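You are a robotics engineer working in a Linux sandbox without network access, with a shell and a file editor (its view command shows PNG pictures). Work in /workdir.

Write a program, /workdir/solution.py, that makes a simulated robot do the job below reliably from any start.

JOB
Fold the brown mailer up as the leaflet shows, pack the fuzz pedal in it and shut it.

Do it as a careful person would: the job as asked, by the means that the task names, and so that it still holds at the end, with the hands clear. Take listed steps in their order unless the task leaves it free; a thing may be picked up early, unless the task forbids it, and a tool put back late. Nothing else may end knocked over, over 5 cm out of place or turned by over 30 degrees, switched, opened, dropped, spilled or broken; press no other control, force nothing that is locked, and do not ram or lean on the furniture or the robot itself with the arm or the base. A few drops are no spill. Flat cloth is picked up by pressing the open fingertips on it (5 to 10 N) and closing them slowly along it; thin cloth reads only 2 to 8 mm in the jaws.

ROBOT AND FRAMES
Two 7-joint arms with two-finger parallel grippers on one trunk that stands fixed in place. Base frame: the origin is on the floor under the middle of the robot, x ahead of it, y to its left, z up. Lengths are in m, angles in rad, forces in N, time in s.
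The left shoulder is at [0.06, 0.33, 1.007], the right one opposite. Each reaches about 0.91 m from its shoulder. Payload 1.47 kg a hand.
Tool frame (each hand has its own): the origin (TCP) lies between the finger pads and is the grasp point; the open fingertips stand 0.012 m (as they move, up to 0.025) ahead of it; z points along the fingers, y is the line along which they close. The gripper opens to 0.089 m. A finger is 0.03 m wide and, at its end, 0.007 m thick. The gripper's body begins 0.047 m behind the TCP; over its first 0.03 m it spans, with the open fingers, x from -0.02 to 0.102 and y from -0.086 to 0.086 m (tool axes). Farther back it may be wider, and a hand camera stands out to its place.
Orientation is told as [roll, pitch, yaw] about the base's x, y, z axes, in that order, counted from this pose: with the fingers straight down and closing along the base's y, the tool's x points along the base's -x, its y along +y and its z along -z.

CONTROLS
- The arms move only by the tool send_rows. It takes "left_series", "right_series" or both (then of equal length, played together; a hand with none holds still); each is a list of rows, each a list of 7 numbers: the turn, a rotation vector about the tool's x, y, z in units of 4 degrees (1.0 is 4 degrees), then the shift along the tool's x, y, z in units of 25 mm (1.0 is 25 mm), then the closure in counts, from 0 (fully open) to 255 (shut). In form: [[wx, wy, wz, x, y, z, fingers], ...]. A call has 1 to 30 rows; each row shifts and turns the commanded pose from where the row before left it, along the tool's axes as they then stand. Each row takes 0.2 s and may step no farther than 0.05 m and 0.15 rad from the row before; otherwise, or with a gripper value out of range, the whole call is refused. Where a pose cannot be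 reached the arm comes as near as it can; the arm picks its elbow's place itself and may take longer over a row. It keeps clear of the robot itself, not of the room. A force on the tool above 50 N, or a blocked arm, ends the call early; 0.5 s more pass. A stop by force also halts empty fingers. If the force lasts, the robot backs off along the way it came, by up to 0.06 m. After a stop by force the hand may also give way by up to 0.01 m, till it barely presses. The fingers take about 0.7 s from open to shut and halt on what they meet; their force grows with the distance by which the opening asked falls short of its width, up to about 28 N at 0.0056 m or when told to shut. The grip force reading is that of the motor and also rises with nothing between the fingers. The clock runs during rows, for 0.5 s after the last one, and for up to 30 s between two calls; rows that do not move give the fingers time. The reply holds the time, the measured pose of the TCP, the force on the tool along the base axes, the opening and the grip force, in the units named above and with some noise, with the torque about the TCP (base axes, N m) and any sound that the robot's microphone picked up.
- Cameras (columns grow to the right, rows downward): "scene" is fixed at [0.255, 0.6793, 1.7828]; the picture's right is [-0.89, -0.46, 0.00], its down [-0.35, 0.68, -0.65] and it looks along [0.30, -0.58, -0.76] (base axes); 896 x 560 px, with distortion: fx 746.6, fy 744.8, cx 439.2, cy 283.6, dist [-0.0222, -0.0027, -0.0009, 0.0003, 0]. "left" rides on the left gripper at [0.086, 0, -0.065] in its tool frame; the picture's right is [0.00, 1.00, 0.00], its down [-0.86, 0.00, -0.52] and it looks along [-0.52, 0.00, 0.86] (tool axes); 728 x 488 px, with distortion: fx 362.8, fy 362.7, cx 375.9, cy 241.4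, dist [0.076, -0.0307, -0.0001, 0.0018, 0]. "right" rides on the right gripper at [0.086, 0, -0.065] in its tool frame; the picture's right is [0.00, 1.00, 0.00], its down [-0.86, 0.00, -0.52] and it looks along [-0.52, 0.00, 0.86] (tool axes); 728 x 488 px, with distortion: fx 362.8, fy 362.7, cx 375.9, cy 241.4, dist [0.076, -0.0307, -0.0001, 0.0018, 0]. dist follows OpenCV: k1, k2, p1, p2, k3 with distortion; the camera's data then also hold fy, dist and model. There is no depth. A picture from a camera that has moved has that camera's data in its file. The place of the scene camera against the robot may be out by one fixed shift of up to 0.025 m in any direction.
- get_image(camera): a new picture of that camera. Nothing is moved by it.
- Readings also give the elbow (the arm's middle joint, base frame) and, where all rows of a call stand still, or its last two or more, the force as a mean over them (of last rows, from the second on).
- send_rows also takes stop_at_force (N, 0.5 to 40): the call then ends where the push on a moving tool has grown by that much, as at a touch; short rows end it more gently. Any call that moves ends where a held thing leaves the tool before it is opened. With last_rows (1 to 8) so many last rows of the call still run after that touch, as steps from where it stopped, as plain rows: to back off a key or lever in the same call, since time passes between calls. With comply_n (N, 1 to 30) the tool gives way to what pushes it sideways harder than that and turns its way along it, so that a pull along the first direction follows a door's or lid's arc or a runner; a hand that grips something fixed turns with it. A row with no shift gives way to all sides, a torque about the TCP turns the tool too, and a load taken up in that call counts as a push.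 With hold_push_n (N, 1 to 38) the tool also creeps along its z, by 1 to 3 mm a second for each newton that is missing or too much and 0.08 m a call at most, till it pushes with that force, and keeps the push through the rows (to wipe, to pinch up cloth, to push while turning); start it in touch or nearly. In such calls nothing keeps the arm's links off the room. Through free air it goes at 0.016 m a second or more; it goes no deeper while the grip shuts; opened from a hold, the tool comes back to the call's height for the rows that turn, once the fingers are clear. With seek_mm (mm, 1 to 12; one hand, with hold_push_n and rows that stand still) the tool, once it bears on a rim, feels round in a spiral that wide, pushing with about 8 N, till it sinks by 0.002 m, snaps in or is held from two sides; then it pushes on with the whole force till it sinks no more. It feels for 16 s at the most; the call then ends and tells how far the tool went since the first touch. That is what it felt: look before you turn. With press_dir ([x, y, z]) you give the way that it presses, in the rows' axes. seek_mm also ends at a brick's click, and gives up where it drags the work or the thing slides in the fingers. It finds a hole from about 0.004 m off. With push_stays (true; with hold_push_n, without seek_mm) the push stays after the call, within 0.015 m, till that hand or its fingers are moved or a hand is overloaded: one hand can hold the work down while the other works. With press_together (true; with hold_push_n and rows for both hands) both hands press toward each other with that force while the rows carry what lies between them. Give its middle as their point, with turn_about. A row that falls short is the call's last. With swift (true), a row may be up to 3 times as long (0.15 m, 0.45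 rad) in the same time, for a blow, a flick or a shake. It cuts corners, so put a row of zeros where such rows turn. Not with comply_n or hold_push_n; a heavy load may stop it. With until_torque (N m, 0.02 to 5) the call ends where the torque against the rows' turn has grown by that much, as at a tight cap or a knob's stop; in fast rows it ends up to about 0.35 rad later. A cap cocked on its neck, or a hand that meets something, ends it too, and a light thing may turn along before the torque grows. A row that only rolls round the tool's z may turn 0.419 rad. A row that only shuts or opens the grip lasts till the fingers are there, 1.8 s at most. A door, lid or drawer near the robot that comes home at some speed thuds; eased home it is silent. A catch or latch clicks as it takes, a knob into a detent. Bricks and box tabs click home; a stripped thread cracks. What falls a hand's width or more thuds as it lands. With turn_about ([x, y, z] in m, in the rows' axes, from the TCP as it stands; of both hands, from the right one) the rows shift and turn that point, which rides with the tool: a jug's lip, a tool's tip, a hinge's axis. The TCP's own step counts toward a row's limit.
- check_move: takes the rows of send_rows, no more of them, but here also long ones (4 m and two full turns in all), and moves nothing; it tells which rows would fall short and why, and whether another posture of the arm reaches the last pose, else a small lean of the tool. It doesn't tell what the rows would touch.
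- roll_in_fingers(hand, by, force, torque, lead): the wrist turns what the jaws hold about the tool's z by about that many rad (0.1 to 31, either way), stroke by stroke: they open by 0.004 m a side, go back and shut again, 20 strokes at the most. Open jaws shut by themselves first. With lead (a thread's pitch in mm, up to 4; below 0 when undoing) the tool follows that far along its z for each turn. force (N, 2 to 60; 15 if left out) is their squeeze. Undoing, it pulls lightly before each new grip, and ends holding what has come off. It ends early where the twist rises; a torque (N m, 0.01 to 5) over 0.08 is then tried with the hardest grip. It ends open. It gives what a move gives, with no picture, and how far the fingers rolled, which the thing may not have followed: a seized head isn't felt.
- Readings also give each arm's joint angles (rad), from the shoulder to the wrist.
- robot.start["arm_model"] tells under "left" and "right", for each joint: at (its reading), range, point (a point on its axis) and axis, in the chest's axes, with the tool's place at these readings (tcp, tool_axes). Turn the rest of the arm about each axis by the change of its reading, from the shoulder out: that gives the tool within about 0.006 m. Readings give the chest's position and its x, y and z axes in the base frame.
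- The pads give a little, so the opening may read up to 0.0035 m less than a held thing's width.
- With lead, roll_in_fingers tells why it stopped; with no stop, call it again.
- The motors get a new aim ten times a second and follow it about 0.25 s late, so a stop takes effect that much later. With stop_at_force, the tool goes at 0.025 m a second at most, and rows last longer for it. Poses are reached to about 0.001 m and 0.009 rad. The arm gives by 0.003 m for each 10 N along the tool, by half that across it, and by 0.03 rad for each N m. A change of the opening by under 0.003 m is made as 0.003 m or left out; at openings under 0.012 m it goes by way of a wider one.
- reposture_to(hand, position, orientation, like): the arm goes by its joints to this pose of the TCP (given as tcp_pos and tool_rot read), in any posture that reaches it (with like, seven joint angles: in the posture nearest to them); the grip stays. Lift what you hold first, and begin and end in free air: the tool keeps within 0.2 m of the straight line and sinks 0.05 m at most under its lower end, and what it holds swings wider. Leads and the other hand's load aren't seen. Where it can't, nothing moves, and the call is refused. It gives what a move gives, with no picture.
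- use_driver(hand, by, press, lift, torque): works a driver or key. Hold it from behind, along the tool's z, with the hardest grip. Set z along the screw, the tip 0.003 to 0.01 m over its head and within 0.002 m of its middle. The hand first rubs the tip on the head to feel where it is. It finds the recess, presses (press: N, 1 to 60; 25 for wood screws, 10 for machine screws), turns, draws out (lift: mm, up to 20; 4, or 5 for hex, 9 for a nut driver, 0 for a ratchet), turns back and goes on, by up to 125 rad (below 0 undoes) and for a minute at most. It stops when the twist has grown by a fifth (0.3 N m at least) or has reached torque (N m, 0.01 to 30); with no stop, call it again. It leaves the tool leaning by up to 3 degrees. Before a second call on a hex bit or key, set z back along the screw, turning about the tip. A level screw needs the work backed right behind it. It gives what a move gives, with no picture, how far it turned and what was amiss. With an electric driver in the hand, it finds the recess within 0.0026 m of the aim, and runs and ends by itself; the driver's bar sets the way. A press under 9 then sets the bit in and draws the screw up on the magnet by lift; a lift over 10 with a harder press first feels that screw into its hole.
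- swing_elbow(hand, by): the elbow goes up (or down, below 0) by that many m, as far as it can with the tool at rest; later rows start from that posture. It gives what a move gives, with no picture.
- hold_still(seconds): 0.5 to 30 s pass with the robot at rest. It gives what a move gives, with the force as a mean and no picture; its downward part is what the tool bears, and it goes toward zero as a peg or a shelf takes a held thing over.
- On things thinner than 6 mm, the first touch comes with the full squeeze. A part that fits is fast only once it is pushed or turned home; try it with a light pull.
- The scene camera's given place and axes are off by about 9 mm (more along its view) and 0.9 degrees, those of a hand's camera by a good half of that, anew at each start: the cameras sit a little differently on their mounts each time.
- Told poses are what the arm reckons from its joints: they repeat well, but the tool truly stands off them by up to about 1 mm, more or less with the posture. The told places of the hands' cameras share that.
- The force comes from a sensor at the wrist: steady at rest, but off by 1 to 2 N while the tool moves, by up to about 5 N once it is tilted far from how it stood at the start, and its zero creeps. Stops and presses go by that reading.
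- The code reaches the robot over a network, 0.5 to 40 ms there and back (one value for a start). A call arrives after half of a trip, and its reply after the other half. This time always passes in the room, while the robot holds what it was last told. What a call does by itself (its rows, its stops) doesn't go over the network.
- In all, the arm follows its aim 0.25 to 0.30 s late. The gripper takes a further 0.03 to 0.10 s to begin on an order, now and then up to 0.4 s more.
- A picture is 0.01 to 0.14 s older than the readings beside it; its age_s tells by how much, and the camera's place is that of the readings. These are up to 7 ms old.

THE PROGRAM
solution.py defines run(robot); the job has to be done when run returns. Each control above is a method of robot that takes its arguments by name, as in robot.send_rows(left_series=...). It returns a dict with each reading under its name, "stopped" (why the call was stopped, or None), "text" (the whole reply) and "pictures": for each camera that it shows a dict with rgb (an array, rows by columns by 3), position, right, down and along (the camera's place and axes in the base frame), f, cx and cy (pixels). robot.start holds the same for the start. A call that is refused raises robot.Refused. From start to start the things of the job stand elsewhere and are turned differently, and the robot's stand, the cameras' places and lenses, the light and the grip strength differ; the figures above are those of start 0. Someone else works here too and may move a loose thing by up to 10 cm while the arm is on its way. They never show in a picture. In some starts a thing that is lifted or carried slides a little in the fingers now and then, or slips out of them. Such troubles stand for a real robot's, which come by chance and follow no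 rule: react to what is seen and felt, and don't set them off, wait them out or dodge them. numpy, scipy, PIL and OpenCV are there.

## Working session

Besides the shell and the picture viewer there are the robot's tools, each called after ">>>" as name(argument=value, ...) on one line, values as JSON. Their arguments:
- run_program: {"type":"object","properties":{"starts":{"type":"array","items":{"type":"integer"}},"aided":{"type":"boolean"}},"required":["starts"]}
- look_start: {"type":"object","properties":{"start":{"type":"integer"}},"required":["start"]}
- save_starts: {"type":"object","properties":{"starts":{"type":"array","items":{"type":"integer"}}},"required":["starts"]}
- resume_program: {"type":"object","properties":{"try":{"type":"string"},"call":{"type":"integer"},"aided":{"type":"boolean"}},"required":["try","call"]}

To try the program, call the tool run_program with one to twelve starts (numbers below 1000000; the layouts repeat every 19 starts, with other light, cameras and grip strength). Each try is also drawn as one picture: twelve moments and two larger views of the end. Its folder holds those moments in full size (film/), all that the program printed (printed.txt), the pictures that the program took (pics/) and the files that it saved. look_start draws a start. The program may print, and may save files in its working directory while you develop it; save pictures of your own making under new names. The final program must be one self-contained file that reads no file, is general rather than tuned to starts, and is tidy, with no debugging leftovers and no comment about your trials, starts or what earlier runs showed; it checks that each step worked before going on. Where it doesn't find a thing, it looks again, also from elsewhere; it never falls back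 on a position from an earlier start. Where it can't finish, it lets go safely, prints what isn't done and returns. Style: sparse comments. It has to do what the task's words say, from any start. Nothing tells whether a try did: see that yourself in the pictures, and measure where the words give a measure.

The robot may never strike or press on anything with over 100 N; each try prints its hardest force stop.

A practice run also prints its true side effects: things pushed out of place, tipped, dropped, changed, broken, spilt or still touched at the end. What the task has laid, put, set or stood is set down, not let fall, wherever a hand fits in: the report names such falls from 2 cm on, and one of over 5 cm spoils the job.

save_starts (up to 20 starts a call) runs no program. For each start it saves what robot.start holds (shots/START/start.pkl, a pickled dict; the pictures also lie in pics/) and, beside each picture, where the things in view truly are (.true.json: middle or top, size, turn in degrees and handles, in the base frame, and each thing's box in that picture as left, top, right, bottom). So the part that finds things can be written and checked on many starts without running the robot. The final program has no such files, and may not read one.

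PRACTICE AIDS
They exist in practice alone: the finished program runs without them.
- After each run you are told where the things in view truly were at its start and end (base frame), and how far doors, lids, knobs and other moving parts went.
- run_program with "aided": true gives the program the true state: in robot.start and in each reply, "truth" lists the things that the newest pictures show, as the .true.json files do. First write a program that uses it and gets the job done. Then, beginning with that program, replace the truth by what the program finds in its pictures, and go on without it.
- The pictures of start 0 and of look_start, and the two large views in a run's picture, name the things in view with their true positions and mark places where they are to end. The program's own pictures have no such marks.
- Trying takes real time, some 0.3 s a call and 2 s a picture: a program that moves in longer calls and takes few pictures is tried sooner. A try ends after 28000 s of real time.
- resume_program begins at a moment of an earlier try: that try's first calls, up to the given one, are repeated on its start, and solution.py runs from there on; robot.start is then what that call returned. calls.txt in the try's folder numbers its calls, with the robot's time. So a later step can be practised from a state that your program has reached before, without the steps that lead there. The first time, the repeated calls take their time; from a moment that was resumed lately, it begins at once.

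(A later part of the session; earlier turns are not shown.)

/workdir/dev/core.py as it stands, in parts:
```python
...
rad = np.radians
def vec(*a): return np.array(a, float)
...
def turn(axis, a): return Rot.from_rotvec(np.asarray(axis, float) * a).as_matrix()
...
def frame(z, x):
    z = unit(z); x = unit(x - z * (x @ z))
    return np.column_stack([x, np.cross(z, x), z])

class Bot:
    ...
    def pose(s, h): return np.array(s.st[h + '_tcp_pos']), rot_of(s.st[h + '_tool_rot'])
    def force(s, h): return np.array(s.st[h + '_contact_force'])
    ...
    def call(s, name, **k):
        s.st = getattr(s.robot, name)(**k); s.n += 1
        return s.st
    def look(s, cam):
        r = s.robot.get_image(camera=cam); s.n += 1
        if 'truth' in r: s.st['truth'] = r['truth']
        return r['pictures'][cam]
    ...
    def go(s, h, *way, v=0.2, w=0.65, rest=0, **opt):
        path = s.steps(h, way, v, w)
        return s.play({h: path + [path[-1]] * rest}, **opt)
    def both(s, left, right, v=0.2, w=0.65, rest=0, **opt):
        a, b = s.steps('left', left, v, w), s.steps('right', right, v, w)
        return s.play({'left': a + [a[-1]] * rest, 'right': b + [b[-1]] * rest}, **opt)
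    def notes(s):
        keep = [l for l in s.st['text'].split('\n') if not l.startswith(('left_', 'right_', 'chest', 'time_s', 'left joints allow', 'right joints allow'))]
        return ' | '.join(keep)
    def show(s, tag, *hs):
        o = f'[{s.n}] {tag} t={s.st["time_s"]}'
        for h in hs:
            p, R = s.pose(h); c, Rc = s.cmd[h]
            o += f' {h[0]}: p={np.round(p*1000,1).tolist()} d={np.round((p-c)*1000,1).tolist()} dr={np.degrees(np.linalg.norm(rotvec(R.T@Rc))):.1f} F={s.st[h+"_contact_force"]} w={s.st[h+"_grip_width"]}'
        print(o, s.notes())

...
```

```bash
cd /workdir; cat > dev/vis.py <<'EOF'
import numpy as np, cv2
def project(pic,P):
    P=np.asarray(P,float); d=P-pic['position']
    z=d@pic['along']; x=d@pic['right']/z; y=d@pic['down']/z
    k1,k2,p1,p2,k3=pic['dist']; r2=x*x+y*y; s=1+r2*(k1+r2*(k2+r2*k3))
    u=x*s+2*p1*x*y+p2*(r2+2*x*x); v=y*s+p1*(r2+2*y*y)+2*p2*x*y
    return np.stack([pic['f']*u+pic['cx'],pic['fy']*v+pic['cy']],-1)
def ortho(pic,o,ax,ay,xs,ys):
    G=o+xs[None,:,None]*ax+ys[:,None,None]*ay
    uv=project(pic,G).astype(np.float32)
    return cv2.remap(np.ascontiguousarray(pic['rgb'][...,::-1]),uv[...,0],uv[...,1],cv2.INTER_CUBIC)
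def grid(im,xs,ys,step=0.02,col=(0,255,255)):
    im=im.copy(); ov=im.copy()
    for k in range(-30,30):
        i=np.argmin(abs(xs-k*step))
        if abs(xs[i]-k*step)<4e-4: cv2.line(ov,(i,0),(i,len(ys)),col,1); cv2.putText(im,str(round(k*step*1000)),(i+2,12),0,0.4,col,1)
        i=np.argmin(abs(ys-k*step))
        if abs(ys[i]-k*step)<4e-4: cv2.line(ov,(0,i),(len(xs),i),col,1); cv2.putText(im,str(round(k*step*1000)),(2,i-2),0,0.4,col,1)
    return cv2.addWeighted(im,0.8,ov,0.2,0)
EOF
python3 - <<'EOF'
import sys; sys.path.insert(0,'dev')
from vis import *; import pickle
P=pickle.load(open('runs/004_start0/pics.pkl','rb'))
th={}
for t in P:
    for x in t[4]['things'] if isinstance(t[4],dict) else t[4]: th[x['name']]=x
a=np.radians(-104.3); ax=np.array([np.cos(a),np.sin(a),0]); ay=np.array([-np.sin(a),np.cos(a),0]); o=np.array([.492,-.023,.733])
B=np.array([ax,ay,[0,0,1]])
for k,t in th.items():
    f=lambda p: np.round(B@(np.array(p)-o)*1000).astype(int).tolist()
    print(k, f(t.get('centre',t.get('top'))), 'pivot' in t and f(t['pivot']), 'handles' in t and f(t['handles'][0]), t.get('shut_open'))
xs=np.arange(-0.21,0.21,0.00033333); ys=np.arange(0.25,-0.12,-0.00033333)
cv2.imwrite('dbg/o.png',grid(cv2.convertScaleAbs(ortho(P[0][2],o,ax,ay,xs,ys),alpha=1.8),xs,ys))
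ims=[]
for t in P[6:]:
    p,R=t[3]['right']
    xs=np.arange(-0.11,0.11,0.0005); ys=np.arange(-0.2,0.035,0.0005)
    a1=R[:,0] if t[0]=='xz' else R[:,1]
    ims.append(grid(cv2.convertScaleAbs(ortho(t[2],p,a1,R[:,2],xs,ys),alpha=2.2),xs,ys))
cv2.imwrite('dbg/g.png',np.vstack([np.hstack(ims[:3]),np.hstack(ims[3:]+[ims[0]*0])]))
EOF
```

```text
brown mailer [0, 0, -1] False False None
fuzz pedal [137, 180, 12] False False None
brown mailer inside [0, 4, 0] False False None
brown mailer back wall [0, 72, -1] [0, 44, -1] False [90.0, 0.0]
brown mailer right back ear [92, 70, -1] [72, 72, -1] [105, 67, -1] [90.0, 0.0]
brown mailer right outer wall [103, 0, -1] [76, 1, -1] False [90.0, 0.0]
brown mailer front wall [0, -71, -1] [0, -43, -1] False [90.0, 0.0]
brown mailer right wall top [134, 0, -1] [131, 0, -1] False [90.0, 0.0]
brown mailer right front ear [91, -70, -1] [72, -72, -1] [105, -66, -1] [90.0, 0.0]
brown mailer lid [0, 141, -1] [1, 99, -1] False [90.0, 0.0]
brown mailer left back ear [-91, 71, -1] [-72, 72, -1] [-105, 66, -1] [90.0, 0.0]
brown mailer left outer wall [-103, 0, -1] [-75, 0, -1] False [90.0, 0.0]
brown mailer right lid wing [84, 141, -1] [64, 140, -1] [102, 150, -1] [90.0, 0.0]
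brown mailer right inner wall [164, 1, -1] [137, 0, -1] [184, 0, -1] [90.0, 0.0]
brown mailer left front ear [-92, -70, -1] [-72, -72, -1] [-104, -66, -1] [90.0, 0.0]
brown mailer left lid wing [-85, 141, -1] [-65, 140, -1] [-102, 149, -1] [90.0, 0.0]
brown mailer tuck flap [0, 207, -1] [0, 184, -1] [0, 224, -1] [90.0, 0.0]
brown mailer left wall top [-134, 0, -1] [-131, 1, -1] False [90.0, 0.0]
brown mailer left inner wall [-164, 0, -1] [-137, 0, -1] [-184, 1, -1] [90.0, 0.0]
```

View /workdir/dbg/o.png

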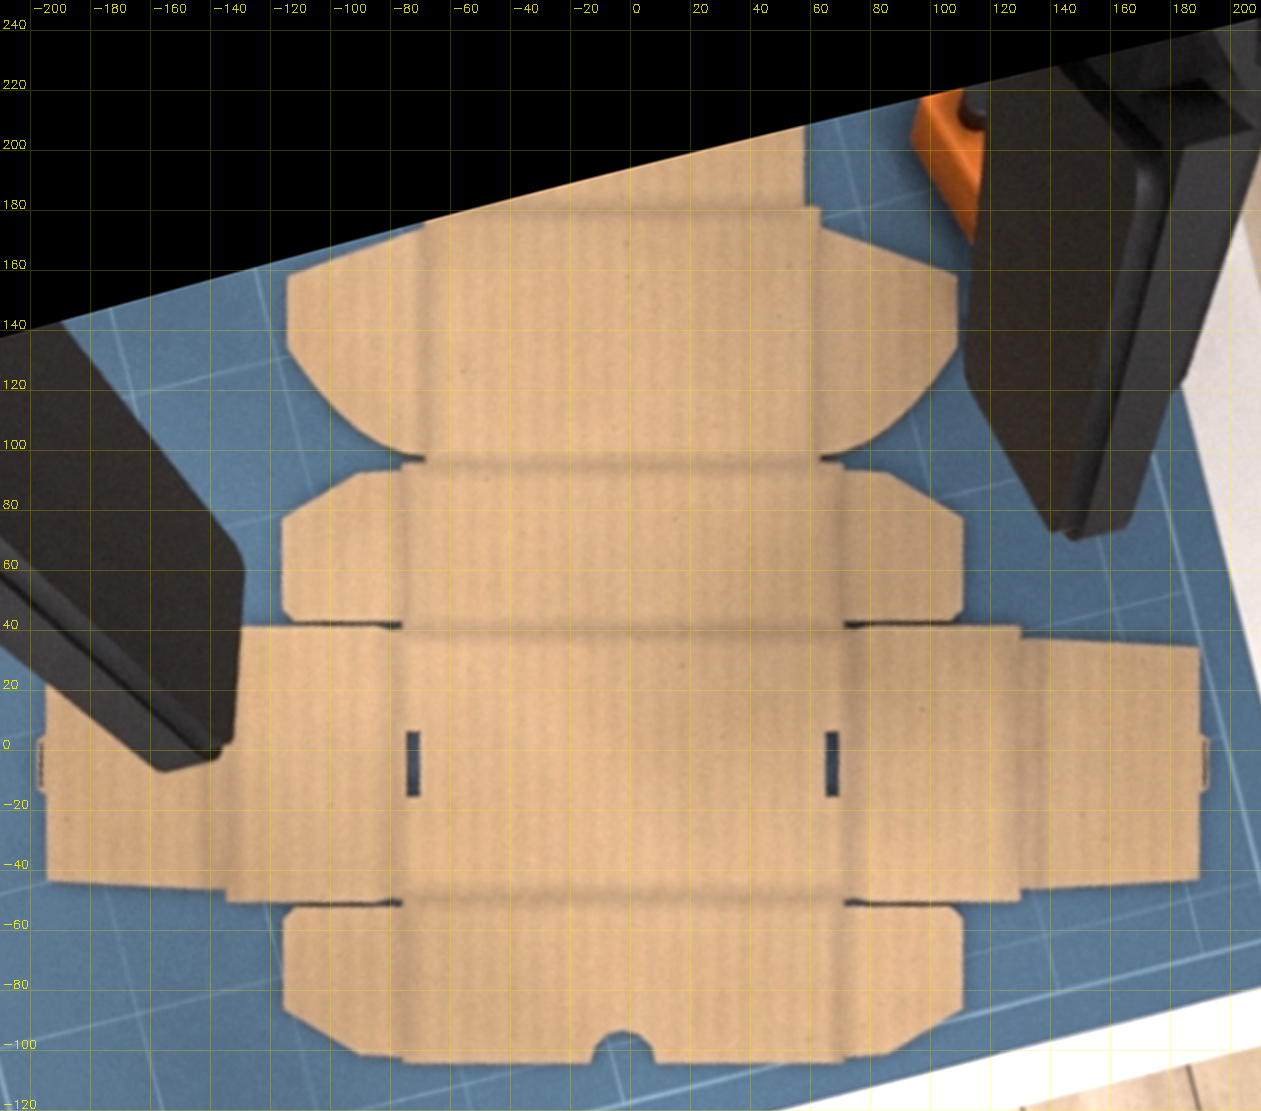

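View /workdir/dbg/g.png

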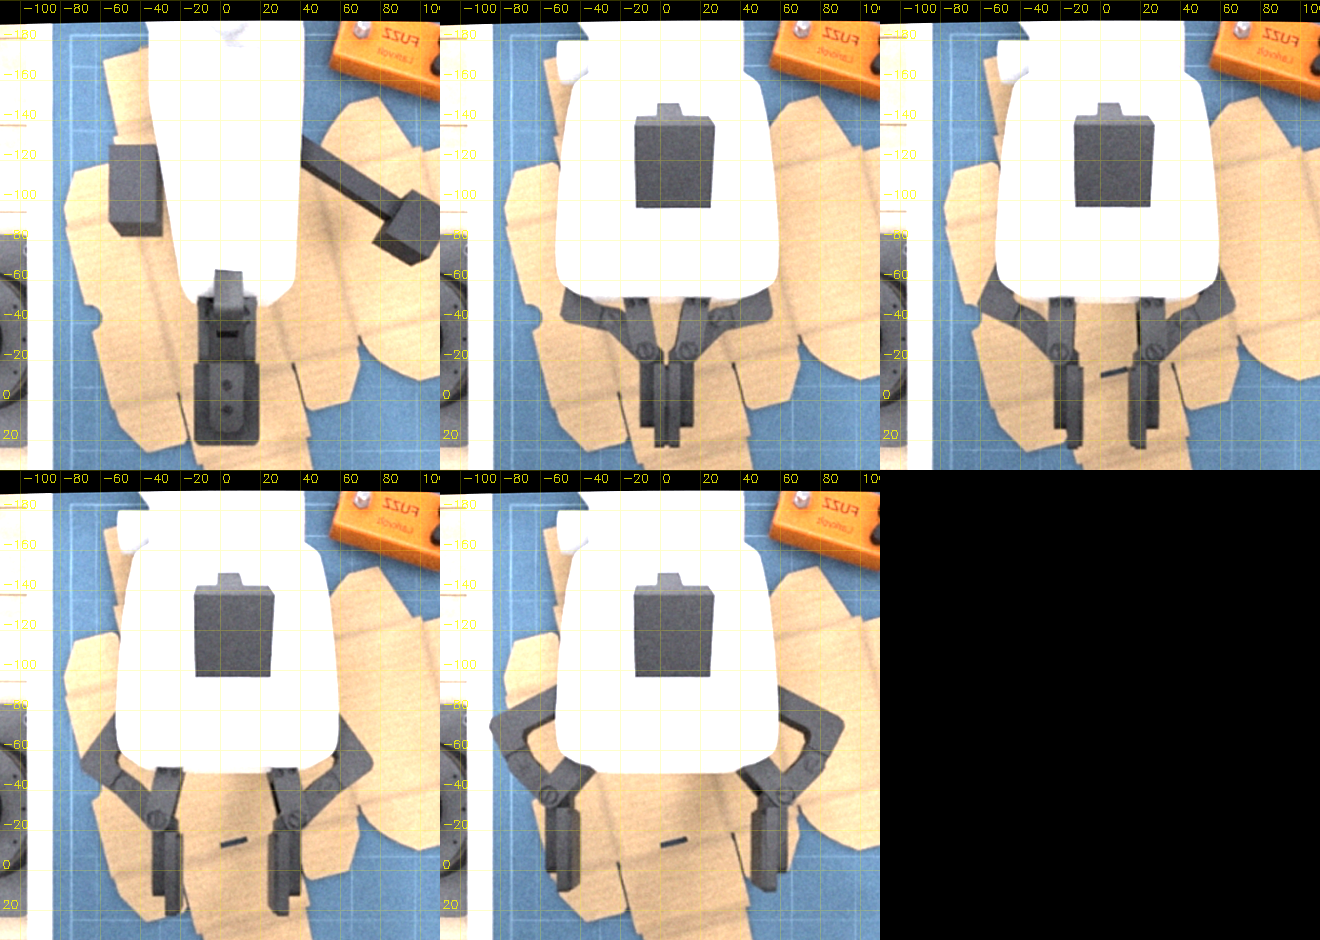

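```bash
cd /workdir; cat > dev/aid.py <<'EOF'
SHORT = {'front wall':'F','back wall':'B','lid':'L','tuck flap':'T','left lid wing':'lW','right lid wing':'rW','left front ear':'lF','right front ear':'rF','left back ear':'lB','right back ear':'rB','left outer wall':'lO','right outer wall':'rO','left wall top':'lT','right wall top':'rT','left inner wall':'lI','right inner wall':'rI'}
def things(b):
    t = b.st.get('truth') or []
    return {x['name']: x for x in (t['things'] if isinstance(t, dict) else t)}
def angles(b):
    th = things(b)
    o = ' '.join(f"{v}={th['brown mailer '+k]['now']:.0f}" for k, v in SHORT.items() if 'brown mailer ' + k in th and abs(th['brown mailer '+k]['now']) > 0.5)
    m = th.get('brown mailer')
    return o + (f" box={m['centre']},{m['yaw']},{m['tilt']}" if m else '')
class Frame:
    def __init__(s, o, yaw):
        s.o = np.asarray(o, float); s.yaw = yaw; s.R = turn(Z, yaw)
    def at(s, u, v, w): return s.o + s.R @ vec(u, v, w) / 1000
    def tool(s, tip, R, g=255, ahead=24.4):
        Rw = s.R @ R
        return s.at(*tip) - Rw[:, 2] * ahead / 1000, Rw, g
EOF
cat > dev/e2.py <<'EOF'
def run(robot):
    b=Bot(robot); f=Frame((0.492,-0.023,0.730),rad(-104.3))
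    RL=turn(Y,rad(-30))@frame(-Z,-Y)
    RR=turn(Y,rad(0))@frame(-Z,X)
    b.both([f.tool((-55,10,60),RL)],[f.tool((45,-110,150),RR)])
    b.look('left')
    b.go('left',f.tool((-55,10,12),RL),rest=1)
    b.go('left',f.tool((-55,10,0),RL),v=0.01,stop_at_force=3); b.show('touch','left')
    p,R=b.cmd['left']; b.go('left',(p-0.004*Z,R),rest=2); b.show('press','left')
    b.go('right',f.tool((45,-110,20),RR),f.tool((45,-110,0.5),RR),v=0.1,rest=2); b.show('down','right')
    b.look('scene')
    for d in (-107,-106,-105,-104.5):
        b.go('right',f.tool((45,d,0.5),RR),rest=2); b.show('in'+angles(b),'right')
    for a in (3,6,10,20,30):
        r=54.5
        b.go('right',f.tool((45,-44-6-r*np.cos(rad(a)),0.5+r*np.sin(rad(a))*0.8),RR),v=0.02,rest=2); b.show(f'arc{a} '+angles(b),'right')
    b.look('scene')
    b.go('right',f.tool((45,-115,20),RR),v=0.05,rest=3); b.show('off '+angles(b),'right')
    b.call('hold_still',seconds=5); b.show('later '+angles(b))
EOF
cat dev/core.py dev/aid.py dev/e2.py > solution.py
```

```text
(no output)
```

>>> resume_program(try="004_start0", call=1, aided=true)

```text
start 0: the program ran to its end; ended at 33 s after 19 calls; force stops 0; side effects: pedal mailer is still touched; picture: runs/005_start0/film.png
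truly, at the start (base frame, m): brown mailer middle [0.492, -0.023, 0.732], turned -104.0 degrees; fuzz pedal middle [0.633, -0.2, 0.745], turned -163.0 degrees; brown mailer inside top [0.496, -0.024, 0.733], turned -104.0 degrees; brown mailer left front ear middle [0.447, 0.083, 0.732], turned to -0.0 degrees (shut 90.0, open 0.0); brown mailer left outer wall middle [0.518, 0.077, 0.732], turned to -0.0 degrees (shut 90.0, open 0.0); brown mailer left wall top middle [0.525, 0.107, 0.732], turned to -0.0 degrees (shut 90.0, open 0.0); brown mailer left inner wall middle [0.533, 0.136, 0.732], turned to 0.0 degrees (shut 90.0, open 0.0); brown mailer front wall middle [0.423, -0.005, 0.732], turned to -0.0 degrees (shut 90.0, open 0.0); brown mailer left back ear middle [0.583, 0.048, 0.732], turned to 0.0 degrees (shut 90.0, open 0.0); black piano key middle [0.447, 0.286, 0.744], turned -88.0 degrees; brown mailer back wall middle [0.562, -0.041, 0.732], turned to -0.1 degrees (shut 90.0, open 0.0); brown mailer right inner wall middle [0.452, -0.182, 0.732], turned to 0.0 degrees (shut 90.0, open 0.0); brown mailer right wall top middle [0.459, -0.153, 0.732], turned to -0.0 degrees (shut 90.0, open 0.0); brown mailer right front ear middle [0.402, -0.094, 0.732], turned to -0.0 degrees (shut 90.0, open 0.0); brown mailer left lid wing middle [0.65, 0.024, 0.732], turned to -0.0 degrees (shut 90.0, open 0.0); brown mailer right outer wall middle [0.467, -0.123, 0.732], turned to -0.0 degrees (shut 90.0, open 0.0)
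truly, at the end (base frame, m): brown mailer middle [0.493, -0.024, 0.731], turned -104.0 degrees; fuzz pedal middle [0.633, -0.2, 0.745], turned -163.0 degrees; brown mailer inside top [0.497, -0.025, 0.733], turned -104.0 degrees; brown mailer left outer wall middle [0.518, 0.077, 0.732], turned to 0.0 degrees (shut 90.0, open 0.0); brown mailer left back ear middle [0.583, 0.047, 0.731], turned to 0.0 degrees (shut 90.0, open 0.0); brown mailer left wall top middle [0.526, 0.107, 0.732], turned to -0.0 degrees (shut 90.0, open 0.0); brown mailer front wall middle [0.424, -0.006, 0.732], turned to 0.0 degrees (shut 90.0, open 0.0); brown mailer right front ear middle [0.403, -0.095, 0.732], turned to -0.0 degrees (shut 90.0, open 0.0); brown mailer left front ear middle [0.448, 0.082, 0.731], turned to 0.0 degrees (shut 90.0, open 0.0); brown mailer back wall middle [0.562, -0.041, 0.731], turned to 0.0 degrees (shut 90.0, open 0.0); brown mailer left inner wall middle [0.534, 0.136, 0.732], turned to -0.0 degrees (shut 90.0, open 0.0); brown mailer left lid wing middle [0.65, 0.023, 0.732], turned to 0.0 degrees (shut 90.0, open 0.0); brown mailer right outer wall middle [0.467, -0.124, 0.732], turned to 0.0 degrees (shut 90.0, open 0.0); brown mailer lid middle [0.63, -0.059, 0.732], turned to -0.0 degrees (shut 90.0, open 0.0); brown mailer right wall top middle [0.459, -0.154, 0.732], turned to -0.0 degrees (shut 90.0, open 0.0); brown mailer right back ear middle [0.538, -0.129, 0.732], turned to -0.0 degrees (shut 90.0, open 0.0)
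truly, parts that move: brown mailer left front ear turns from 90 (shut) to 0 (open) degrees: -0 at the start, -0 to -0 on the way, 0 at the end; brown mailer left outer wall turns from 90 (shut) to 0 (open) degrees: -0 at the start, -0 to -0 on the way, 0 at the end; brown mailer left wall top turns from 90 (shut) to 0 (open) degrees: -0 at the start, -0 to -0 on the way, -0 at the end; brown mailer left inner wall turns from 90 (shut) to 0 (open) degrees: 0 at the start, 0 to 0 on the way, -0 at the end; brown mailer front wall turns from 90 (shut) to 0 (open) degrees: -0 at the start, -0 to -0 on the way, 0 at the end; brown mailer left back ear turns from 90 (shut) to 0 (open) degrees: 0 at the start, 0 to 0 on the way, 0 at the end; brown mailer back wall turns from 90 (shut) to 0 (open) degrees: -0.1 at the start, -0.1 to 0 on the way, 0 at the end; brown mailer right inner wall turns from 90 (shut) to 0 (open) degrees: 0 at the start, 0 to 0 on the way, -0 at the end
[4] touch t=10.8 l: p=[519.5, 38.5, 756.9] d=[0.0, 0.0, 0.0] dr=0.0 F=[0.0, 0.1, 0.6] w=0.0 stopped in row 6 (left hand): the force on the tool changed by as much as was asked; the commanded pose now lies on the row's line, as far along as the tool got
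[5] press t=12.0 l: p=[519.7, 38.5, 756.2] d=[0.2, 0.0, 3.3] dr=0.2 F=[-1.7, 1.8, 7.0] w=0.0 
[6] down t=14.5 r: p=[374.6, -39.2, 754.7] d=[0.3, 0.2, -0.2] dr=0.3 F=[0.1, -0.2, 0.1] w=0.0 
[8] in box=[0.493, -0.024, 0.731],-104.0,0 t=15.7 r: p=[377.1, -40.1, 754.7] d=[-0.1, 0.1, -0.2] dr=0.3 F=[0.2, -0.1, 0.0] w=0.0 
[9] in box=[0.493, -0.024, 0.731],-104.0,0 t=16.9 r: p=[378.3, -40.5, 754.6] d=[0.1, -0.1, -0.3] dr=0.3 F=[0.2, 0.1, -0.3] w=0.0 
[10] in box=[0.493, -0.024, 0.731],-104.0,0 t=18.0 r: p=[379.4, -40.9, 754.9] d=[0.3, -0.2, 0.0] dr=0.3 F=[0.0, 0.0, 0.6] w=0.0 
[11] in box=[0.493, -0.024, 0.731],-104.0,0 t=19.2 r: p=[379.4, -40.9, 754.9] d=[-0.2, -0.1, 0.0] dr=0.3 F=[0.0, 0.1, 0.5] w=0.0 
[12] arc3  box=[0.493, -0.024, 0.731],-104.0,0 t=20.3 r: p=[380.7, -40.4, 756.8] d=[1.0, 0.4, -0.4] dr=0.3 F=[0.2, -0.1, 0.0] w=0.0 
[13] arc6  box=[0.493, -0.024, 0.731],-104.0,0 t=21.5 r: p=[380.4, -40.3, 759.0] d=[0.5, 0.6, -0.5] dr=0.3 F=[0.2, 0.1, -0.2] w=0.0 
[14] arc10  box=[0.493, -0.024, 0.731],-104.0,0 t=22.7 r: p=[380.6, -41.1, 762.1] d=[0.2, -0.1, -0.4] dr=0.3 F=[0.0, 0.0, -0.2] w=0.0 
[15] arc20  box=[0.493, -0.024, 0.731],-104.0,0 t=24.0 r: p=[383.0, -41.0, 769.6] d=[0.2, 0.6, -0.2] dr=0.3 F=[0.2, 0.1, -0.3] w=0.0 
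[16] arc30  box=[0.493, -0.024, 0.731],-104.0,0 t=25.4 r: p=[386.7, -42.4, 776.4] d=[0.0, 0.2, -0.3] dr=0.3 F=[0.1, 0.0, -0.2] w=0.0 
[18] off  box=[0.493, -0.024, 0.731],-104.0,0 t=27.0 r: p=[369.3, -37.9, 774.2] d=[-0.1, 0.3, -0.2] dr=0.3 F=[0.2, -0.2, 0.0] w=0.0 
[19] later  box=[0.493, -0.024, 0.731],-104.0,0 t=32.5
```

```bash
cd /workdir; cat > dev/e2.py <<'EOF'
def run(robot):
    b=Bot(robot); f=Frame((0.493,-0.024,0.730),rad(-104.3))
    RR=frame(-Z,X)
    RL=turn(Y,rad(-30))@frame(-Z,-Y)
    b.go('left',f.tool((-55,10,-4),RL),rest=2); b.show('press','left')
    def log(t): print(b.n,t,np.round(f.R.T@b.force('right'),1),np.round(f.R.T@(b.pose('right')[0]-f.o)*1000,1),angles(b))
    b.go('right',f.tool((45,-110,20),RR),f.tool((45,-108,0.5),RR),v=0.1,rest=2)
    for d in (-106,-105,-104,-103,-102,-101,-100):
        b.go('right',f.tool((45,d,0.5),RR),rest=2); log(f'in {d}')
        if (f.R.T@b.force('right'))[1]<-3: break
    r=-d-50
    for a in (2,4,6,10,20,30):
        b.go('right',f.tool((45,-44-6-r*np.cos(rad(a)),0.5+r*np.sin(rad(a))*0.8),RR),v=0.02,rest=2); log(f'arc{a}')
    b.look('scene')
    b.go('right',f.tool((45,-115,20),RR),v=0.05,rest=3); log('off')
    b.call('hold_still',seconds=5); log('later')
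EOF
cat dev/core.py dev/aid.py dev/e2.py > solution.py
```

```text
(no output)
```

>>> resume_program(try="005_start0", call=19, aided=true)

```text
start 0: the program ran to its end; ended at 52 s after 18 calls; force stops 0; side effects: pedal mailer is still touched; picture: runs/006_start0/film.png
truly, at the start (base frame, m): brown mailer middle [0.492, -0.023, 0.732], turned -104.0 degrees; fuzz pedal middle [0.633, -0.2, 0.745], turned -163.0 degrees; brown mailer inside top [0.496, -0.024, 0.733], turned -104.0 degrees; brown mailer left front ear middle [0.447, 0.083, 0.732], turned to -0.0 degrees (shut 90.0, open 0.0); brown mailer left outer wall middle [0.518, 0.077, 0.732], turned to -0.0 degrees (shut 90.0, open 0.0); brown mailer left wall top middle [0.525, 0.107, 0.732], turned to -0.0 degrees (shut 90.0, open 0.0); brown mailer left inner wall middle [0.533, 0.136, 0.732], turned to 0.0 degrees (shut 90.0, open 0.0); brown mailer front wall middle [0.423, -0.005, 0.732], turned to -0.0 degrees (shut 90.0, open 0.0); brown mailer left back ear middle [0.583, 0.048, 0.732], turned to 0.0 degrees (shut 90.0, open 0.0); black piano key middle [0.447, 0.286, 0.744], turned -88.0 degrees; brown mailer back wall middle [0.562, -0.041, 0.732], turned to -0.1 degrees (shut 90.0, open 0.0); brown mailer right inner wall middle [0.452, -0.182, 0.732], turned to 0.0 degrees (shut 90.0, open 0.0); brown mailer right wall top middle [0.459, -0.153, 0.732], turned to -0.0 degrees (shut 90.0, open 0.0); brown mailer right front ear middle [0.402, -0.094, 0.732], turned to -0.0 degrees (shut 90.0, open 0.0); brown mailer left lid wing middle [0.65, 0.024, 0.732], turned to -0.0 degrees (shut 90.0, open 0.0); brown mailer right outer wall middle [0.467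, -0.123, 0.732], turned to -0.0 degrees (shut 90.0, open 0.0)
truly, at the end (base frame, m): brown mailer middle [0.493, -0.024, 0.731], turned -104.0 degrees; fuzz pedal middle [0.633, -0.2, 0.745], turned -163.0 degrees; brown mailer inside top [0.497, -0.025, 0.733], turned -104.0 degrees; brown mailer left outer wall middle [0.519, 0.076, 0.731], turned to 0.0 degrees (shut 90.0, open 0.0); brown mailer left back ear middle [0.583, 0.047, 0.731], turned to 0.0 degrees (shut 90.0, open 0.0); brown mailer left wall top middle [0.527, 0.106, 0.732], turned to -0.0 degrees (shut 90.0, open 0.0); brown mailer front wall middle [0.424, -0.006, 0.732], turned to 0.0 degrees (shut 90.0, open 0.0); brown mailer right front ear middle [0.403, -0.095, 0.732], turned to -0.0 degrees (shut 90.0, open 0.0); brown mailer left front ear middle [0.448, 0.082, 0.732], turned to 0.0 degrees (shut 90.0, open 0.0); brown mailer back wall middle [0.563, -0.042, 0.731], turned to 0.0 degrees (shut 90.0, open 0.0); brown mailer left inner wall middle [0.534, 0.135, 0.732], turned to -0.0 degrees (shut 90.0, open 0.0); brown mailer left lid wing middle [0.651, 0.022, 0.732], turned to 0.0 degrees (shut 90.0, open 0.0); brown mailer right outer wall middle [0.467, -0.124, 0.732], turned to -0.0 degrees (shut 90.0, open 0.0); brown mailer lid middle [0.63, -0.059, 0.732], turned to -0.0 degrees (shut 90.0, open 0.0); brown mailer right wall top middle [0.46, -0.154, 0.732], turned to -0.0 degrees (shut 90.0, open 0.0); brown mailer right back ear middle [0.538, -0.13, 0.732], turned to 0.0 degrees (shut 90.0, open 0.0)
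truly, parts that move: brown mailer left front ear turns from 90 (shut) to 0 (open) degrees: -0 at the start, -0 to -0 on the way, 0 at the end; brown mailer left outer wall turns from 90 (shut) to 0 (open) degrees: -0 at the start, -0 to -0 on the way, 0 at the end; brown mailer left wall top turns from 90 (shut) to 0 (open) degrees: -0 at the start, -0 to -0 on the way, -0 at the end; brown mailer left inner wall turns from 90 (shut) to 0 (open) degrees: 0 at the start, 0 to 0 on the way, -0 at the end; brown mailer front wall turns from 90 (shut) to 0 (open) degrees: -0 at the start, -0 to -0 on the way, 0 at the end; brown mailer left back ear turns from 90 (shut) to 0 (open) degrees: 0 at the start, 0 to 0 on the way, 0 at the end; brown mailer back wall turns from 90 (shut) to 0 (open) degrees: -0.1 at the start, -0.1 to 0 on the way, 0 at the end; brown mailer right inner wall turns from 90 (shut) to 0 (open) degrees: 0 at the start, 0 to 0 on the way, -0 at the end
[1] press t=28.1 l: p=[520.3, 38.1, 755.1] d=[1.0, -0.5, 8.0] dr=0.6 F=[-3.3, 3.8, 21.2] w=0.0 
3 in -106 [-0.1  0.3 -0.1] [  45.  -105.9   25.2]  box=[0.493, -0.024, 0.731],-104.0,0
4 in -105 [-0.4 -0.8  1.4] [  45.1 -104.9   24.9]  box=[0.493, -0.024, 0.731],-104.0,0
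5 in -104 [ 0.4 -1.5  3.5] [  45.  -104.4   26.6]  box=[0.493, -0.024, 0.731],-104.0,0
6 in -103 [ 0.8 -2.4  4.3] [  45.  -104.3   26.5]  box=[0.493, -0.024, 0.731],-104.0,0
7 in -102 [ 0.6 -2.7  5.2] [  44.6 -103.1   26.5]  box=[0.493, -0.024, 0.731],-104.0,0
8 in -101 [ 0.6 -2.3  5. ] [  44.3 -101.7   26.7]  box=[0.493, -0.024, 0.731],-104.0,0
9 in -100 [-0.3 -2.5  4.5] [  44.5 -100.9   27. ]  box=[0.493, -0.024, 0.731],-104.0,0
10 arc2 [-1.1 -0.1  1.8] [  44.7 -100.    27.2]  box=[0.493, -0.024, 0.731],-104.0,0
11 arc4 [0.2 0.1 0. ] [  44.9 -100.3   27.3]  box=[0.493, -0.024, 0.731],-104.0,0
12 arc6 [-0.1  0.1 -0.1] [ 45.2 -99.3  28.5]  box=[0.493, -0.024, 0.731],-104.0,0
13 arc10 [-0.1 -0.  -0.2] [ 45.1 -99.2  31.6]  box=[0.493, -0.024, 0.731],-104.0,0
14 arc20 [ 0.   0.2 -0.3] [ 44.9 -97.   38.7]  box=[0.493, -0.024, 0.731],-104.0,0
15 arc30 [-0.1  0.2 -0.2] [ 44.7 -93.2  45.1]  box=[0.493, -0.024, 0.731],-104.0,0
17 off [ 0.   0.3 -0.3] [  45.  -114.7   44.3]  box=[0.493, -0.024, 0.731],-104.0,0
18 later [0.  0.2 0. ] [  45.  -114.7   44.3]  box=[0.493, -0.024, 0.731],-104.0,0
```

```bash
cd /workdir; cat >> dev/aid.py <<'EOF'
def ahead(width):
    return 12.3 + np.sqrt(55.0 ** 2 - (width / 2 - 9.0) ** 2) - 42.04
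def counts(width): return 255 * (1 - width / 88.9)
def padpose(f, tip, R, width, side, x=0):
    Rw = f.R @ R
    return f.at(*tip) - Rw @ vec(x, side * width / 2, ahead(width)) / 1000, Rw, counts(width)
EOF
cat > dev/e2.py <<'EOF'
def run(robot):
    b=Bot(robot); f=Frame((0.493,-0.024,0.730),rad(-104.3))
    RR=turn(X,rad(12))@frame(-Z,X)
    side=1 if RR[1,1]<0 else -1
    RL=turn(Y,rad(-30))@frame(-Z,-Y)
    b.go('left',f.tool((-55,10,-3),RL),rest=2); b.show('press','left')
    def log(t):
        p,R=b.pose('right'); w=b.st['right_grip_width']*1000
        print(b.n,t,np.round(f.R.T@b.force('right'),1),np.round(f.R.T@(p+R@vec(0,side*w/2,ahead(w))/1000-f.o)*1000,1),angles(b),b.notes())
    P=lambda v,z,R=RR,w=88.9: padpose(f,(45,v,z),R,w,side)
    b.go('right',P(-110,30),P(-104,0.8),v=0.1,rest=2); log('down')
    for d in (-100,-99,-98,-97,-96):
        b.go('right',P(d,0.8),rest=2); log(f'in {d}')
        if (f.R.T@b.force('right'))[1]<-3: break
    r=-d-44
    def off(t):
        p,R=b.cmd['right']
        b.go('right',(p-f.R[:,1]*0.03,R),v=0.05,rest=3); log('off')
        b.go('right',(p,R),v=0.05)
    for a in (2,4,6,10,20,30,40):
        b.go('right',P(-44-r*np.cos(rad(a)),0.8+r*np.sin(rad(a))*0.8),v=0.02,rest=2); log(f'arc{a}')
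    b.look('scene')
    b.go('right',P(-115,5),v=0.05,rest=3); log('off')
    b.call('hold_still',seconds=5); log('later')
EOF
cat dev/core.py dev/aid.py dev/e2.py > solution.py
```

```text
(no output)
```

>>> resume_program(try="005_start0", call=19, aided=true)

```text
start 0: the program ran to its end; ended at 54 s after 17 calls; force stops 0; side effects: pedal mailer is still touched; picture: runs/007_start0/film.png
truly, at the start (base frame, m): brown mailer middle [0.492, -0.023, 0.732], turned -104.0 degrees; fuzz pedal middle [0.633, -0.2, 0.745], turned -163.0 degrees; brown mailer inside top [0.496, -0.024, 0.733], turned -104.0 degrees; brown mailer left front ear middle [0.447, 0.083, 0.732], turned to -0.0 degrees (shut 90.0, open 0.0); brown mailer left outer wall middle [0.518, 0.077, 0.732], turned to -0.0 degrees (shut 90.0, open 0.0); brown mailer left wall top middle [0.525, 0.107, 0.732], turned to -0.0 degrees (shut 90.0, open 0.0); brown mailer left inner wall middle [0.533, 0.136, 0.732], turned to 0.0 degrees (shut 90.0, open 0.0); brown mailer front wall middle [0.423, -0.005, 0.732], turned to -0.0 degrees (shut 90.0, open 0.0); brown mailer left back ear middle [0.583, 0.048, 0.732], turned to 0.0 degrees (shut 90.0, open 0.0); black piano key middle [0.447, 0.286, 0.744], turned -88.0 degrees; brown mailer back wall middle [0.562, -0.041, 0.732], turned to -0.1 degrees (shut 90.0, open 0.0); brown mailer right inner wall middle [0.452, -0.182, 0.732], turned to 0.0 degrees (shut 90.0, open 0.0); brown mailer right wall top middle [0.459, -0.153, 0.732], turned to -0.0 degrees (shut 90.0, open 0.0); brown mailer right front ear middle [0.402, -0.094, 0.732], turned to -0.0 degrees (shut 90.0, open 0.0); brown mailer left lid wing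 middle [0.65, 0.024, 0.732], turned to -0.0 degrees (shut 90.0, open 0.0); brown mailer right outer wall middle [0.467, -0.123, 0.732], turned to -0.0 degrees (shut 90.0, open 0.0)
truly, at the end (base frame, m): brown mailer middle [0.494, -0.024, 0.731], turned -104.0 degrees; fuzz pedal middle [0.633, -0.2, 0.745], turned -163.0 degrees; brown mailer inside top [0.498, -0.025, 0.733], turned -104.0 degrees; brown mailer left outer wall middle [0.519, 0.076, 0.731], turned to 0.0 degrees (shut 90.0, open 0.0); brown mailer front wall middle [0.425, -0.008, 0.732], turned to 0.4 degrees (shut 90.0, open 0.0); brown mailer right front ear middle [0.405, -0.097, 0.732], turned to -0.0 degrees (shut 90.0, open 0.0); brown mailer left back ear middle [0.584, 0.048, 0.732], turned to 0.0 degrees (shut 90.0, open 0.0); brown mailer left wall top middle [0.526, 0.106, 0.732], turned to -0.0 degrees (shut 90.0, open 0.0); brown mailer left front ear middle [0.448, 0.081, 0.732], turned to 0.0 degrees (shut 90.0, open 0.0); brown mailer back wall middle [0.564, -0.041, 0.731], turned to 0.0 degrees (shut 90.0, open 0.0); brown mailer right outer wall middle [0.47, -0.125, 0.732], turned to -0.0 degrees (shut 90.0, open 0.0); brown mailer left inner wall middle [0.533, 0.135, 0.732], turned to -0.0 degrees (shut 90.0, open 0.0); brown mailer right wall top middle [0.463, -0.155, 0.732], turned to -0.0 degrees (shut 90.0, open 0.0); brown mailer left lid wing middle [0.651, 0.024, 0.732], turned to 0.0 degrees (shut 90.0, open 0.0); brown mailer right inner wall middle [0.456, -0.184, 0.732], turned to -0.0 degrees (shut 90.0, open 0.0); brown mailer lid middle [0.632, -0.058, 0.732], turned to -0.0 degrees (shut 90.0, open 0.0)
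truly, parts that move: brown mailer left front ear turns from 90 (shut) to 0 (open) degrees: -0 at the start, -0 to -0 on the way, 0 at the end; brown mailer left outer wall turns from 90 (shut) to 0 (open) degrees: -0 at the start, -0 to -0 on the way, 0 at the end; brown mailer left wall top turns from 90 (shut) to 0 (open) degrees: -0 at the start, -0 to -0 on the way, -0 at the end; brown mailer left inner wall turns from 90 (shut) to 0 (open) degrees: 0 at the start, 0 to 0 on the way, -0 at the end; brown mailer front wall turns from 90 (shut) to 0 (open) degrees: -0 at the start, -0 to 3.3 on the way, 0.4 at the end; brown mailer left back ear turns from 90 (shut) to 0 (open) degrees: 0 at the start, 0 to 0 on the way, 0 at the end; brown mailer back wall turns from 90 (shut) to 0 (open) degrees: -0.1 at the start, -0.1 to 0 on the way, 0 at the end; brown mailer right inner wall turns from 90 (shut) to 0 (open) degrees: 0 at the start, 0 to 0 on the way, -0 at the end
[1] press t=28.1 l: p=[520.3, 38.1, 755.1] d=[1.0, -0.5, 7.0] dr=0.6 F=[-2.9, 3.7, 20.3] w=0.0 
2 down [-0.1  0.6  1. ] [  44.9 -103.2    0.9]  box=[0.493, -0.024, 0.731],-104.0,0 
3 in -100 [-0.2  0.  -0.2] [ 44.6 -99.7   1.2]  box=[0.493, -0.024, 0.731],-104.0,0 
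4 in -99 [-0.2 -1.   1.5] [ 44.6 -98.9   0.9]  box=[0.493, -0.024, 0.731],-104.0,0 
5 in -98 [ 0.  -2.2 -0.2] [ 44.7 -98.3   0.9]  box=[0.493, -0.024, 0.731],-104.0,0 
6 in -97 [ 0.4 -2.6 -0.3] [ 45.1 -98.    1. ]  box=[0.493, -0.024, 0.731],-104.0,0 
7 in -96 [ 1.3 -3.8  0. ] [ 45.8 -97.    1.1]  box=[0.494, -0.024, 0.731],-104.0,0 
8 arc2 [ 1.2 -2.3 -0.6] [ 45.5 -96.9   1.8] F=1 box=[0.494, -0.024, 0.731],-104.0,0 
9 arc4 [ 1.  -2.3 -1. ] [ 45.7 -96.9   3.3] F=2 box=[0.494, -0.024, 0.731],-104.0,0 
10 arc6 [ 0.5 -2.7 -1. ] [ 45.5 -96.3   4.5] F=3 box=[0.494, -0.024, 0.731],-104.0,0 
11 arc10 [0.4 0.2 0. ] [ 44.9 -95.2   7.8]  box=[0.494, -0.024, 0.731],-104.0,0 
12 arc20 [-0.1  0.3 -0.2] [ 45.1 -92.1  14.6]  box=[0.494, -0.024, 0.731],-104.0,0 
13 arc30 [ 0.1  0.1 -0.3] [ 44.8 -87.9  21.8]  box=[0.494, -0.024, 0.731],-104.0,0 
14 arc40 [ 0.1  0.1 -0.5] [ 44.5 -83.2  27.9]  box=[0.494, -0.024, 0.731],-104.0,0 
16 off [-0.   0.4 -0.3] [  45.2 -114.7    5.2]  box=[0.494, -0.024, 0.731],-104.0,0 
17 later [ 0.1  0.3 -0.4] [  45.2 -114.6    5.2]  box=[0.494, -0.024, 0.731],-104.0,0
```

```bash
cd /workdir; cat > dev/e2.py <<'EOF'
def run(robot):
    b=Bot(robot); f=Frame((0.493,-0.024,0.730),rad(-104.3))
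    R0=frame(-Z,X)
    side=1 if R0[1,1]<0 else -1
    RL=turn(Y,rad(-30))@frame(-Z,-Y)
    b.go('left',f.tool((-55,10,0),RL),rest=2); b.show('press','left')
    def log(t):
        p,R=b.pose('right'); w=b.st['right_grip_width']*1000
        print(b.n,t,np.round(f.R.T@b.force('right'),1),np.round(f.R.T@(p+R@vec(0,side*w/2,ahead(w))/1000-f.o)*1000,1),round(w,1),angles(b),b.notes())
    def P(vB,zB,vA,press=2.5,u=45):
        w=np.hypot(vA-vB,2.7-zB); R=turn(X,np.arctan2(2.7-zB,vA-vB))@R0
        return padpose(f,(u,vB,zB-press),R,w,side)
    b.go('right',P(-103,0.3,-14.2,-30),P(-103,0.3,-14.2,-3),v=0.1)
    b.go('right',P(-103,0.3,-14.2),v=0.01,rest=2); log('down')
    for q in [(-98,0.3,-20),(-97.5,5,-24),(-96.5,10,-28),(-94,16,-31),(-90,22,-33),(-85,29,-35),(-78,36,-37)]:
        b.go('right',P(*q),v=0.02,rest=2); log(str(q))
    b.look('scene')
    p,R=b.cmd['right']
    b.go('right',(p,R,0),rest=4); log('open')
    b.go('right',(p+0.08*Z,R,0),rest=4); log('up')
    b.call('hold_still',seconds=5); log('later')
EOF
cat dev/core.py dev/aid.py dev/e2.py > solution.py
```

```text
(no output)
```

>>> resume_program(try="005_start0", call=19, aided=true)

```text
start 0: the program ran to its end; ended at 49 s after 14 calls; force stops 0; side effects: pedal mailer is still touched; picture: runs/008_start0/film.png
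truly, at the start (base frame, m): brown mailer middle [0.492, -0.023, 0.732], turned -104.0 degrees; fuzz pedal middle [0.633, -0.2, 0.745], turned -163.0 degrees; brown mailer inside top [0.496, -0.024, 0.733], turned -104.0 degrees; brown mailer left front ear middle [0.447, 0.083, 0.732], turned to -0.0 degrees (shut 90.0, open 0.0); brown mailer left outer wall middle [0.518, 0.077, 0.732], turned to -0.0 degrees (shut 90.0, open 0.0); brown mailer left wall top middle [0.525, 0.107, 0.732], turned to -0.0 degrees (shut 90.0, open 0.0); brown mailer left inner wall middle [0.533, 0.136, 0.732], turned to 0.0 degrees (shut 90.0, open 0.0); brown mailer front wall middle [0.423, -0.005, 0.732], turned to -0.0 degrees (shut 90.0, open 0.0); brown mailer left back ear middle [0.583, 0.048, 0.732], turned to 0.0 degrees (shut 90.0, open 0.0); black piano key middle [0.447, 0.286, 0.744], turned -88.0 degrees; brown mailer back wall middle [0.562, -0.041, 0.732], turned to -0.1 degrees (shut 90.0, open 0.0); brown mailer right inner wall middle [0.452, -0.182, 0.732], turned to 0.0 degrees (shut 90.0, open 0.0); brown mailer right wall top middle [0.459, -0.153, 0.732], turned to -0.0 degrees (shut 90.0, open 0.0); brown mailer right front ear middle [0.402, -0.094, 0.732], turned to -0.0 degrees (shut 90.0, open 0.0); brown mailer left lid wing middle [0.65, 0.024, 0.732], turned to -0.0 degrees (shut 90.0, open 0.0); brown mailer right outer wall middle [0.467, -0.123, 0.732], turned to -0.0 degrees (shut 90.0, open 0.0)
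truly, at the end (base frame, m): brown mailer middle [0.493, -0.024, 0.731], turned -104.0 degrees; fuzz pedal middle [0.633, -0.2, 0.745], turned -163.0 degrees; brown mailer inside top [0.497, -0.025, 0.733], turned -104.0 degrees; brown mailer left outer wall middle [0.519, 0.076, 0.732], turned to 0.0 degrees (shut 90.0, open 0.0); brown mailer left back ear middle [0.583, 0.047, 0.732], turned to 0.0 degrees (shut 90.0, open 0.0); brown mailer left wall top middle [0.526, 0.106, 0.732], turned to -0.0 degrees (shut 90.0, open 0.0); brown mailer left front ear middle [0.448, 0.082, 0.732], turned to 0.0 degrees (shut 90.0, open 0.0); brown mailer back wall middle [0.563, -0.042, 0.732], turned to 0.0 degrees (shut 90.0, open 0.0); brown mailer left inner wall middle [0.534, 0.135, 0.732], turned to -0.0 degrees (shut 90.0, open 0.0); brown mailer front wall middle [0.424, -0.006, 0.732], turned to 0.7 degrees (shut 90.0, open 0.0); brown mailer right front ear middle [0.403, -0.095, 0.732], turned to 0.0 degrees (shut 90.0, open 0.0); brown mailer lid middle [0.63, -0.059, 0.732], turned to -0.0 degrees (shut 90.0, open 0.0); brown mailer right outer wall middle [0.468, -0.124, 0.732], turned to 0.1 degrees (shut 90.0, open 0.0); brown mailer right wall top middle [0.46, -0.154, 0.732], turned to -0.0 degrees (shut 90.0, open 0.0); brown mailer right back ear middle [0.538, -0.13, 0.732], turned to 0.0 degrees (shut 90.0, open 0.0); brown mailer right inner wall middle [0.453, -0.183, 0.732], turned to -0.0 degrees (shut 90.0, open 0.0)
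truly, parts that move: brown mailer left front ear turns from 90 (shut) to 0 (open) degrees: -0 at the start, -0 to -0 on the way, 0 at the end; brown mailer left outer wall turns from 90 (shut) to 0 (open) degrees: -0 at the start, -0 to -0 on the way, 0 at the end; brown mailer left wall top turns from 90 (shut) to 0 (open) degrees: -0 at the start, -0 to -0 on the way, -0 at the end; brown mailer left inner wall turns from 90 (shut) to 0 (open) degrees: 0 at the start, 0 to 0 on the way, -0 at the end; brown mailer front wall turns from 90 (shut) to 0 (open) degrees: -0 at the start, -0 to 0.7 on the way, 0.7 at the end; brown mailer left back ear turns from 90 (shut) to 0 (open) degrees: 0 at the start, 0 to 0 on the way, 0 at the end; brown mailer back wall turns from 90 (shut) to 0 (open) degrees: -0.1 at the start, -0.1 to 0 on the way, 0 at the end; brown mailer right inner wall turns from 90 (shut) to 0 (open) degrees: 0 at the start, 0 to 0 on the way, -0 at the end
[1] press t=28.1 l: p=[520.3, 38.1, 755.4] d=[1.0, -0.5, 4.3] dr=0.5 F=[-0.9, 1.7, 14.3] w=0.0 
3 down [ 1.7 -0.2  4.4] [  44.7 -102.4    0.2] 89.3  box=[0.493, -0.024, 0.731],-104.0,0 
4 (-98, 0.3, -20) [ 1.3 -1.8  4.9] [ 43.9 -98.7   0. ] 78.8  box=[0.493, -0.024, 0.731],-104.0,0 
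5 (-97.5, 5, -24) [-0.1 -0.1 -0.4] [ 44.4 -99.6   5.2] 74.1 F=1 box=[0.494, -0.024, 0.731],-104.0,0 stopped in row 3 (right hand): the held thing left the tool; the commanded pose is now the measured one
6 (-96.5, 10, -28) [0.1 0.5 4.3] [ 44.  -95.4   9.6] 69.4 F=1 box=[0.494, -0.024, 0.731],-104.0,0 
7 (-94, 16, -31) [-0.2  1.   4.3] [ 44.9 -92.2  15.5] 65.1 F=1 box=[0.494, -0.024, 0.731],-104.0,0 
8 (-90, 22, -33) [-0.1  1.1  3.7] [ 44.  -91.5  19.1] 60.5 F=1 box=[0.493, -0.024, 0.731],-104.0,0 right hand out of reach, approached as far as the arm can: row 2 (row 2: joint 2, 7 at its end (1 is at the shoulder); short by 0.004 m and 0.07 rad)
9 (-85, 29, -35) [0.3 2.5 4.4] [ 43.5 -91.7  23.1] 58.1 F=1 box=[0.493, -0.024, 0.731],-104.0,0 
10 (-78, 36, -37) [0.4 1.7 3.5] [ 43.3 -92.4  25. ] 55.4 F=1 box=[0.493, -0.024, 0.731],-104.0,0 right hand out of reach, approached as far as the arm can: row 1 (row 1: joint 2, 7 at its end (1 is at the shoulder); short by 0.004 m and 0.052 rad)
12 open [0.1 0.1 0.3] [  42.  -105.5   38.7] 88.9 F=1 box=[0.493, -0.024, 0.731],-104.0,0 
13 up [-0.   0.1 -0.2] [  40.7 -128.7  115.2] 88.9 F=1 box=[0.493, -0.024, 0.731],-104.0,0 
14 later [ 0.  -0.1 -0.3] [  40.8 -128.7  115.2] 88.9 F=1 box=[0.493, -0.024, 0.731],-104.0,0
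```

```bash
cd /workdir; cat > dev/e2.py <<'EOF'
def run(robot):
    b=Bot(robot); f=Frame((0.493,-0.024,0.730),rad(-104.3))
    R0=frame(-Z,Y)
    side=1 if R0[0,1]>0 else -1
    RL=turn(Y,rad(-30))@frame(-Z,-Y)
    b.go('left',f.tool((-55,10,0),RL),rest=2); b.show('press','left')
    def log(t):
        p,R=b.pose('right'); w=b.st['right_grip_width']*1000
        print(b.n,t,np.round(f.R.T@b.force('right'),1),np.round(f.R.T@(p+R@vec(0,side*w/2,ahead(w))/1000-f.o)*1000,1),round(w,1),angles(b),b.notes())
    def P(u,z,tilt=12,w=30): return padpose(f,(u,5,z),turn(Y,rad(tilt))@R0,w,side)
    b.go('right',f.tool((45,-115,100),frame(-Z,X)),f.tool((200,0,100),frame(-Z,X)))
    print(b.st['right_joint angles'])
    b.go('right',P(200,100));log('above')
    print(b.st['right_joint angles'])
    b.go('right',P(200,10),P(200,1),v=0.1,rest=2); log('down')
    b.look('scene')
    for d in (194,193,192,191,190):
        b.go('right',P(d,1),rest=2); log(f'in {d}')
        if (f.R.T@b.force('right'))[0]>3: break
    r=d-75.5
    for a in (2,5,10,15,20,30):
        b.go('right',P(75.5+(r-a*0.15)*np.cos(rad(a)),1+(r-a*0.15)*np.sin(rad(a))),v=0.03,rest=2); log(f'arc{a}')
    p,R=b.cmd['right']
    b.go('right',(p+0.04*f.R[:,0],R),rest=4); log('off')
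    b.look('scene')
    b.call('hold_still',seconds=5); log('later')
EOF
cat dev/core.py dev/aid.py dev/e2.py > solution.py
```

```text
(no output)
```

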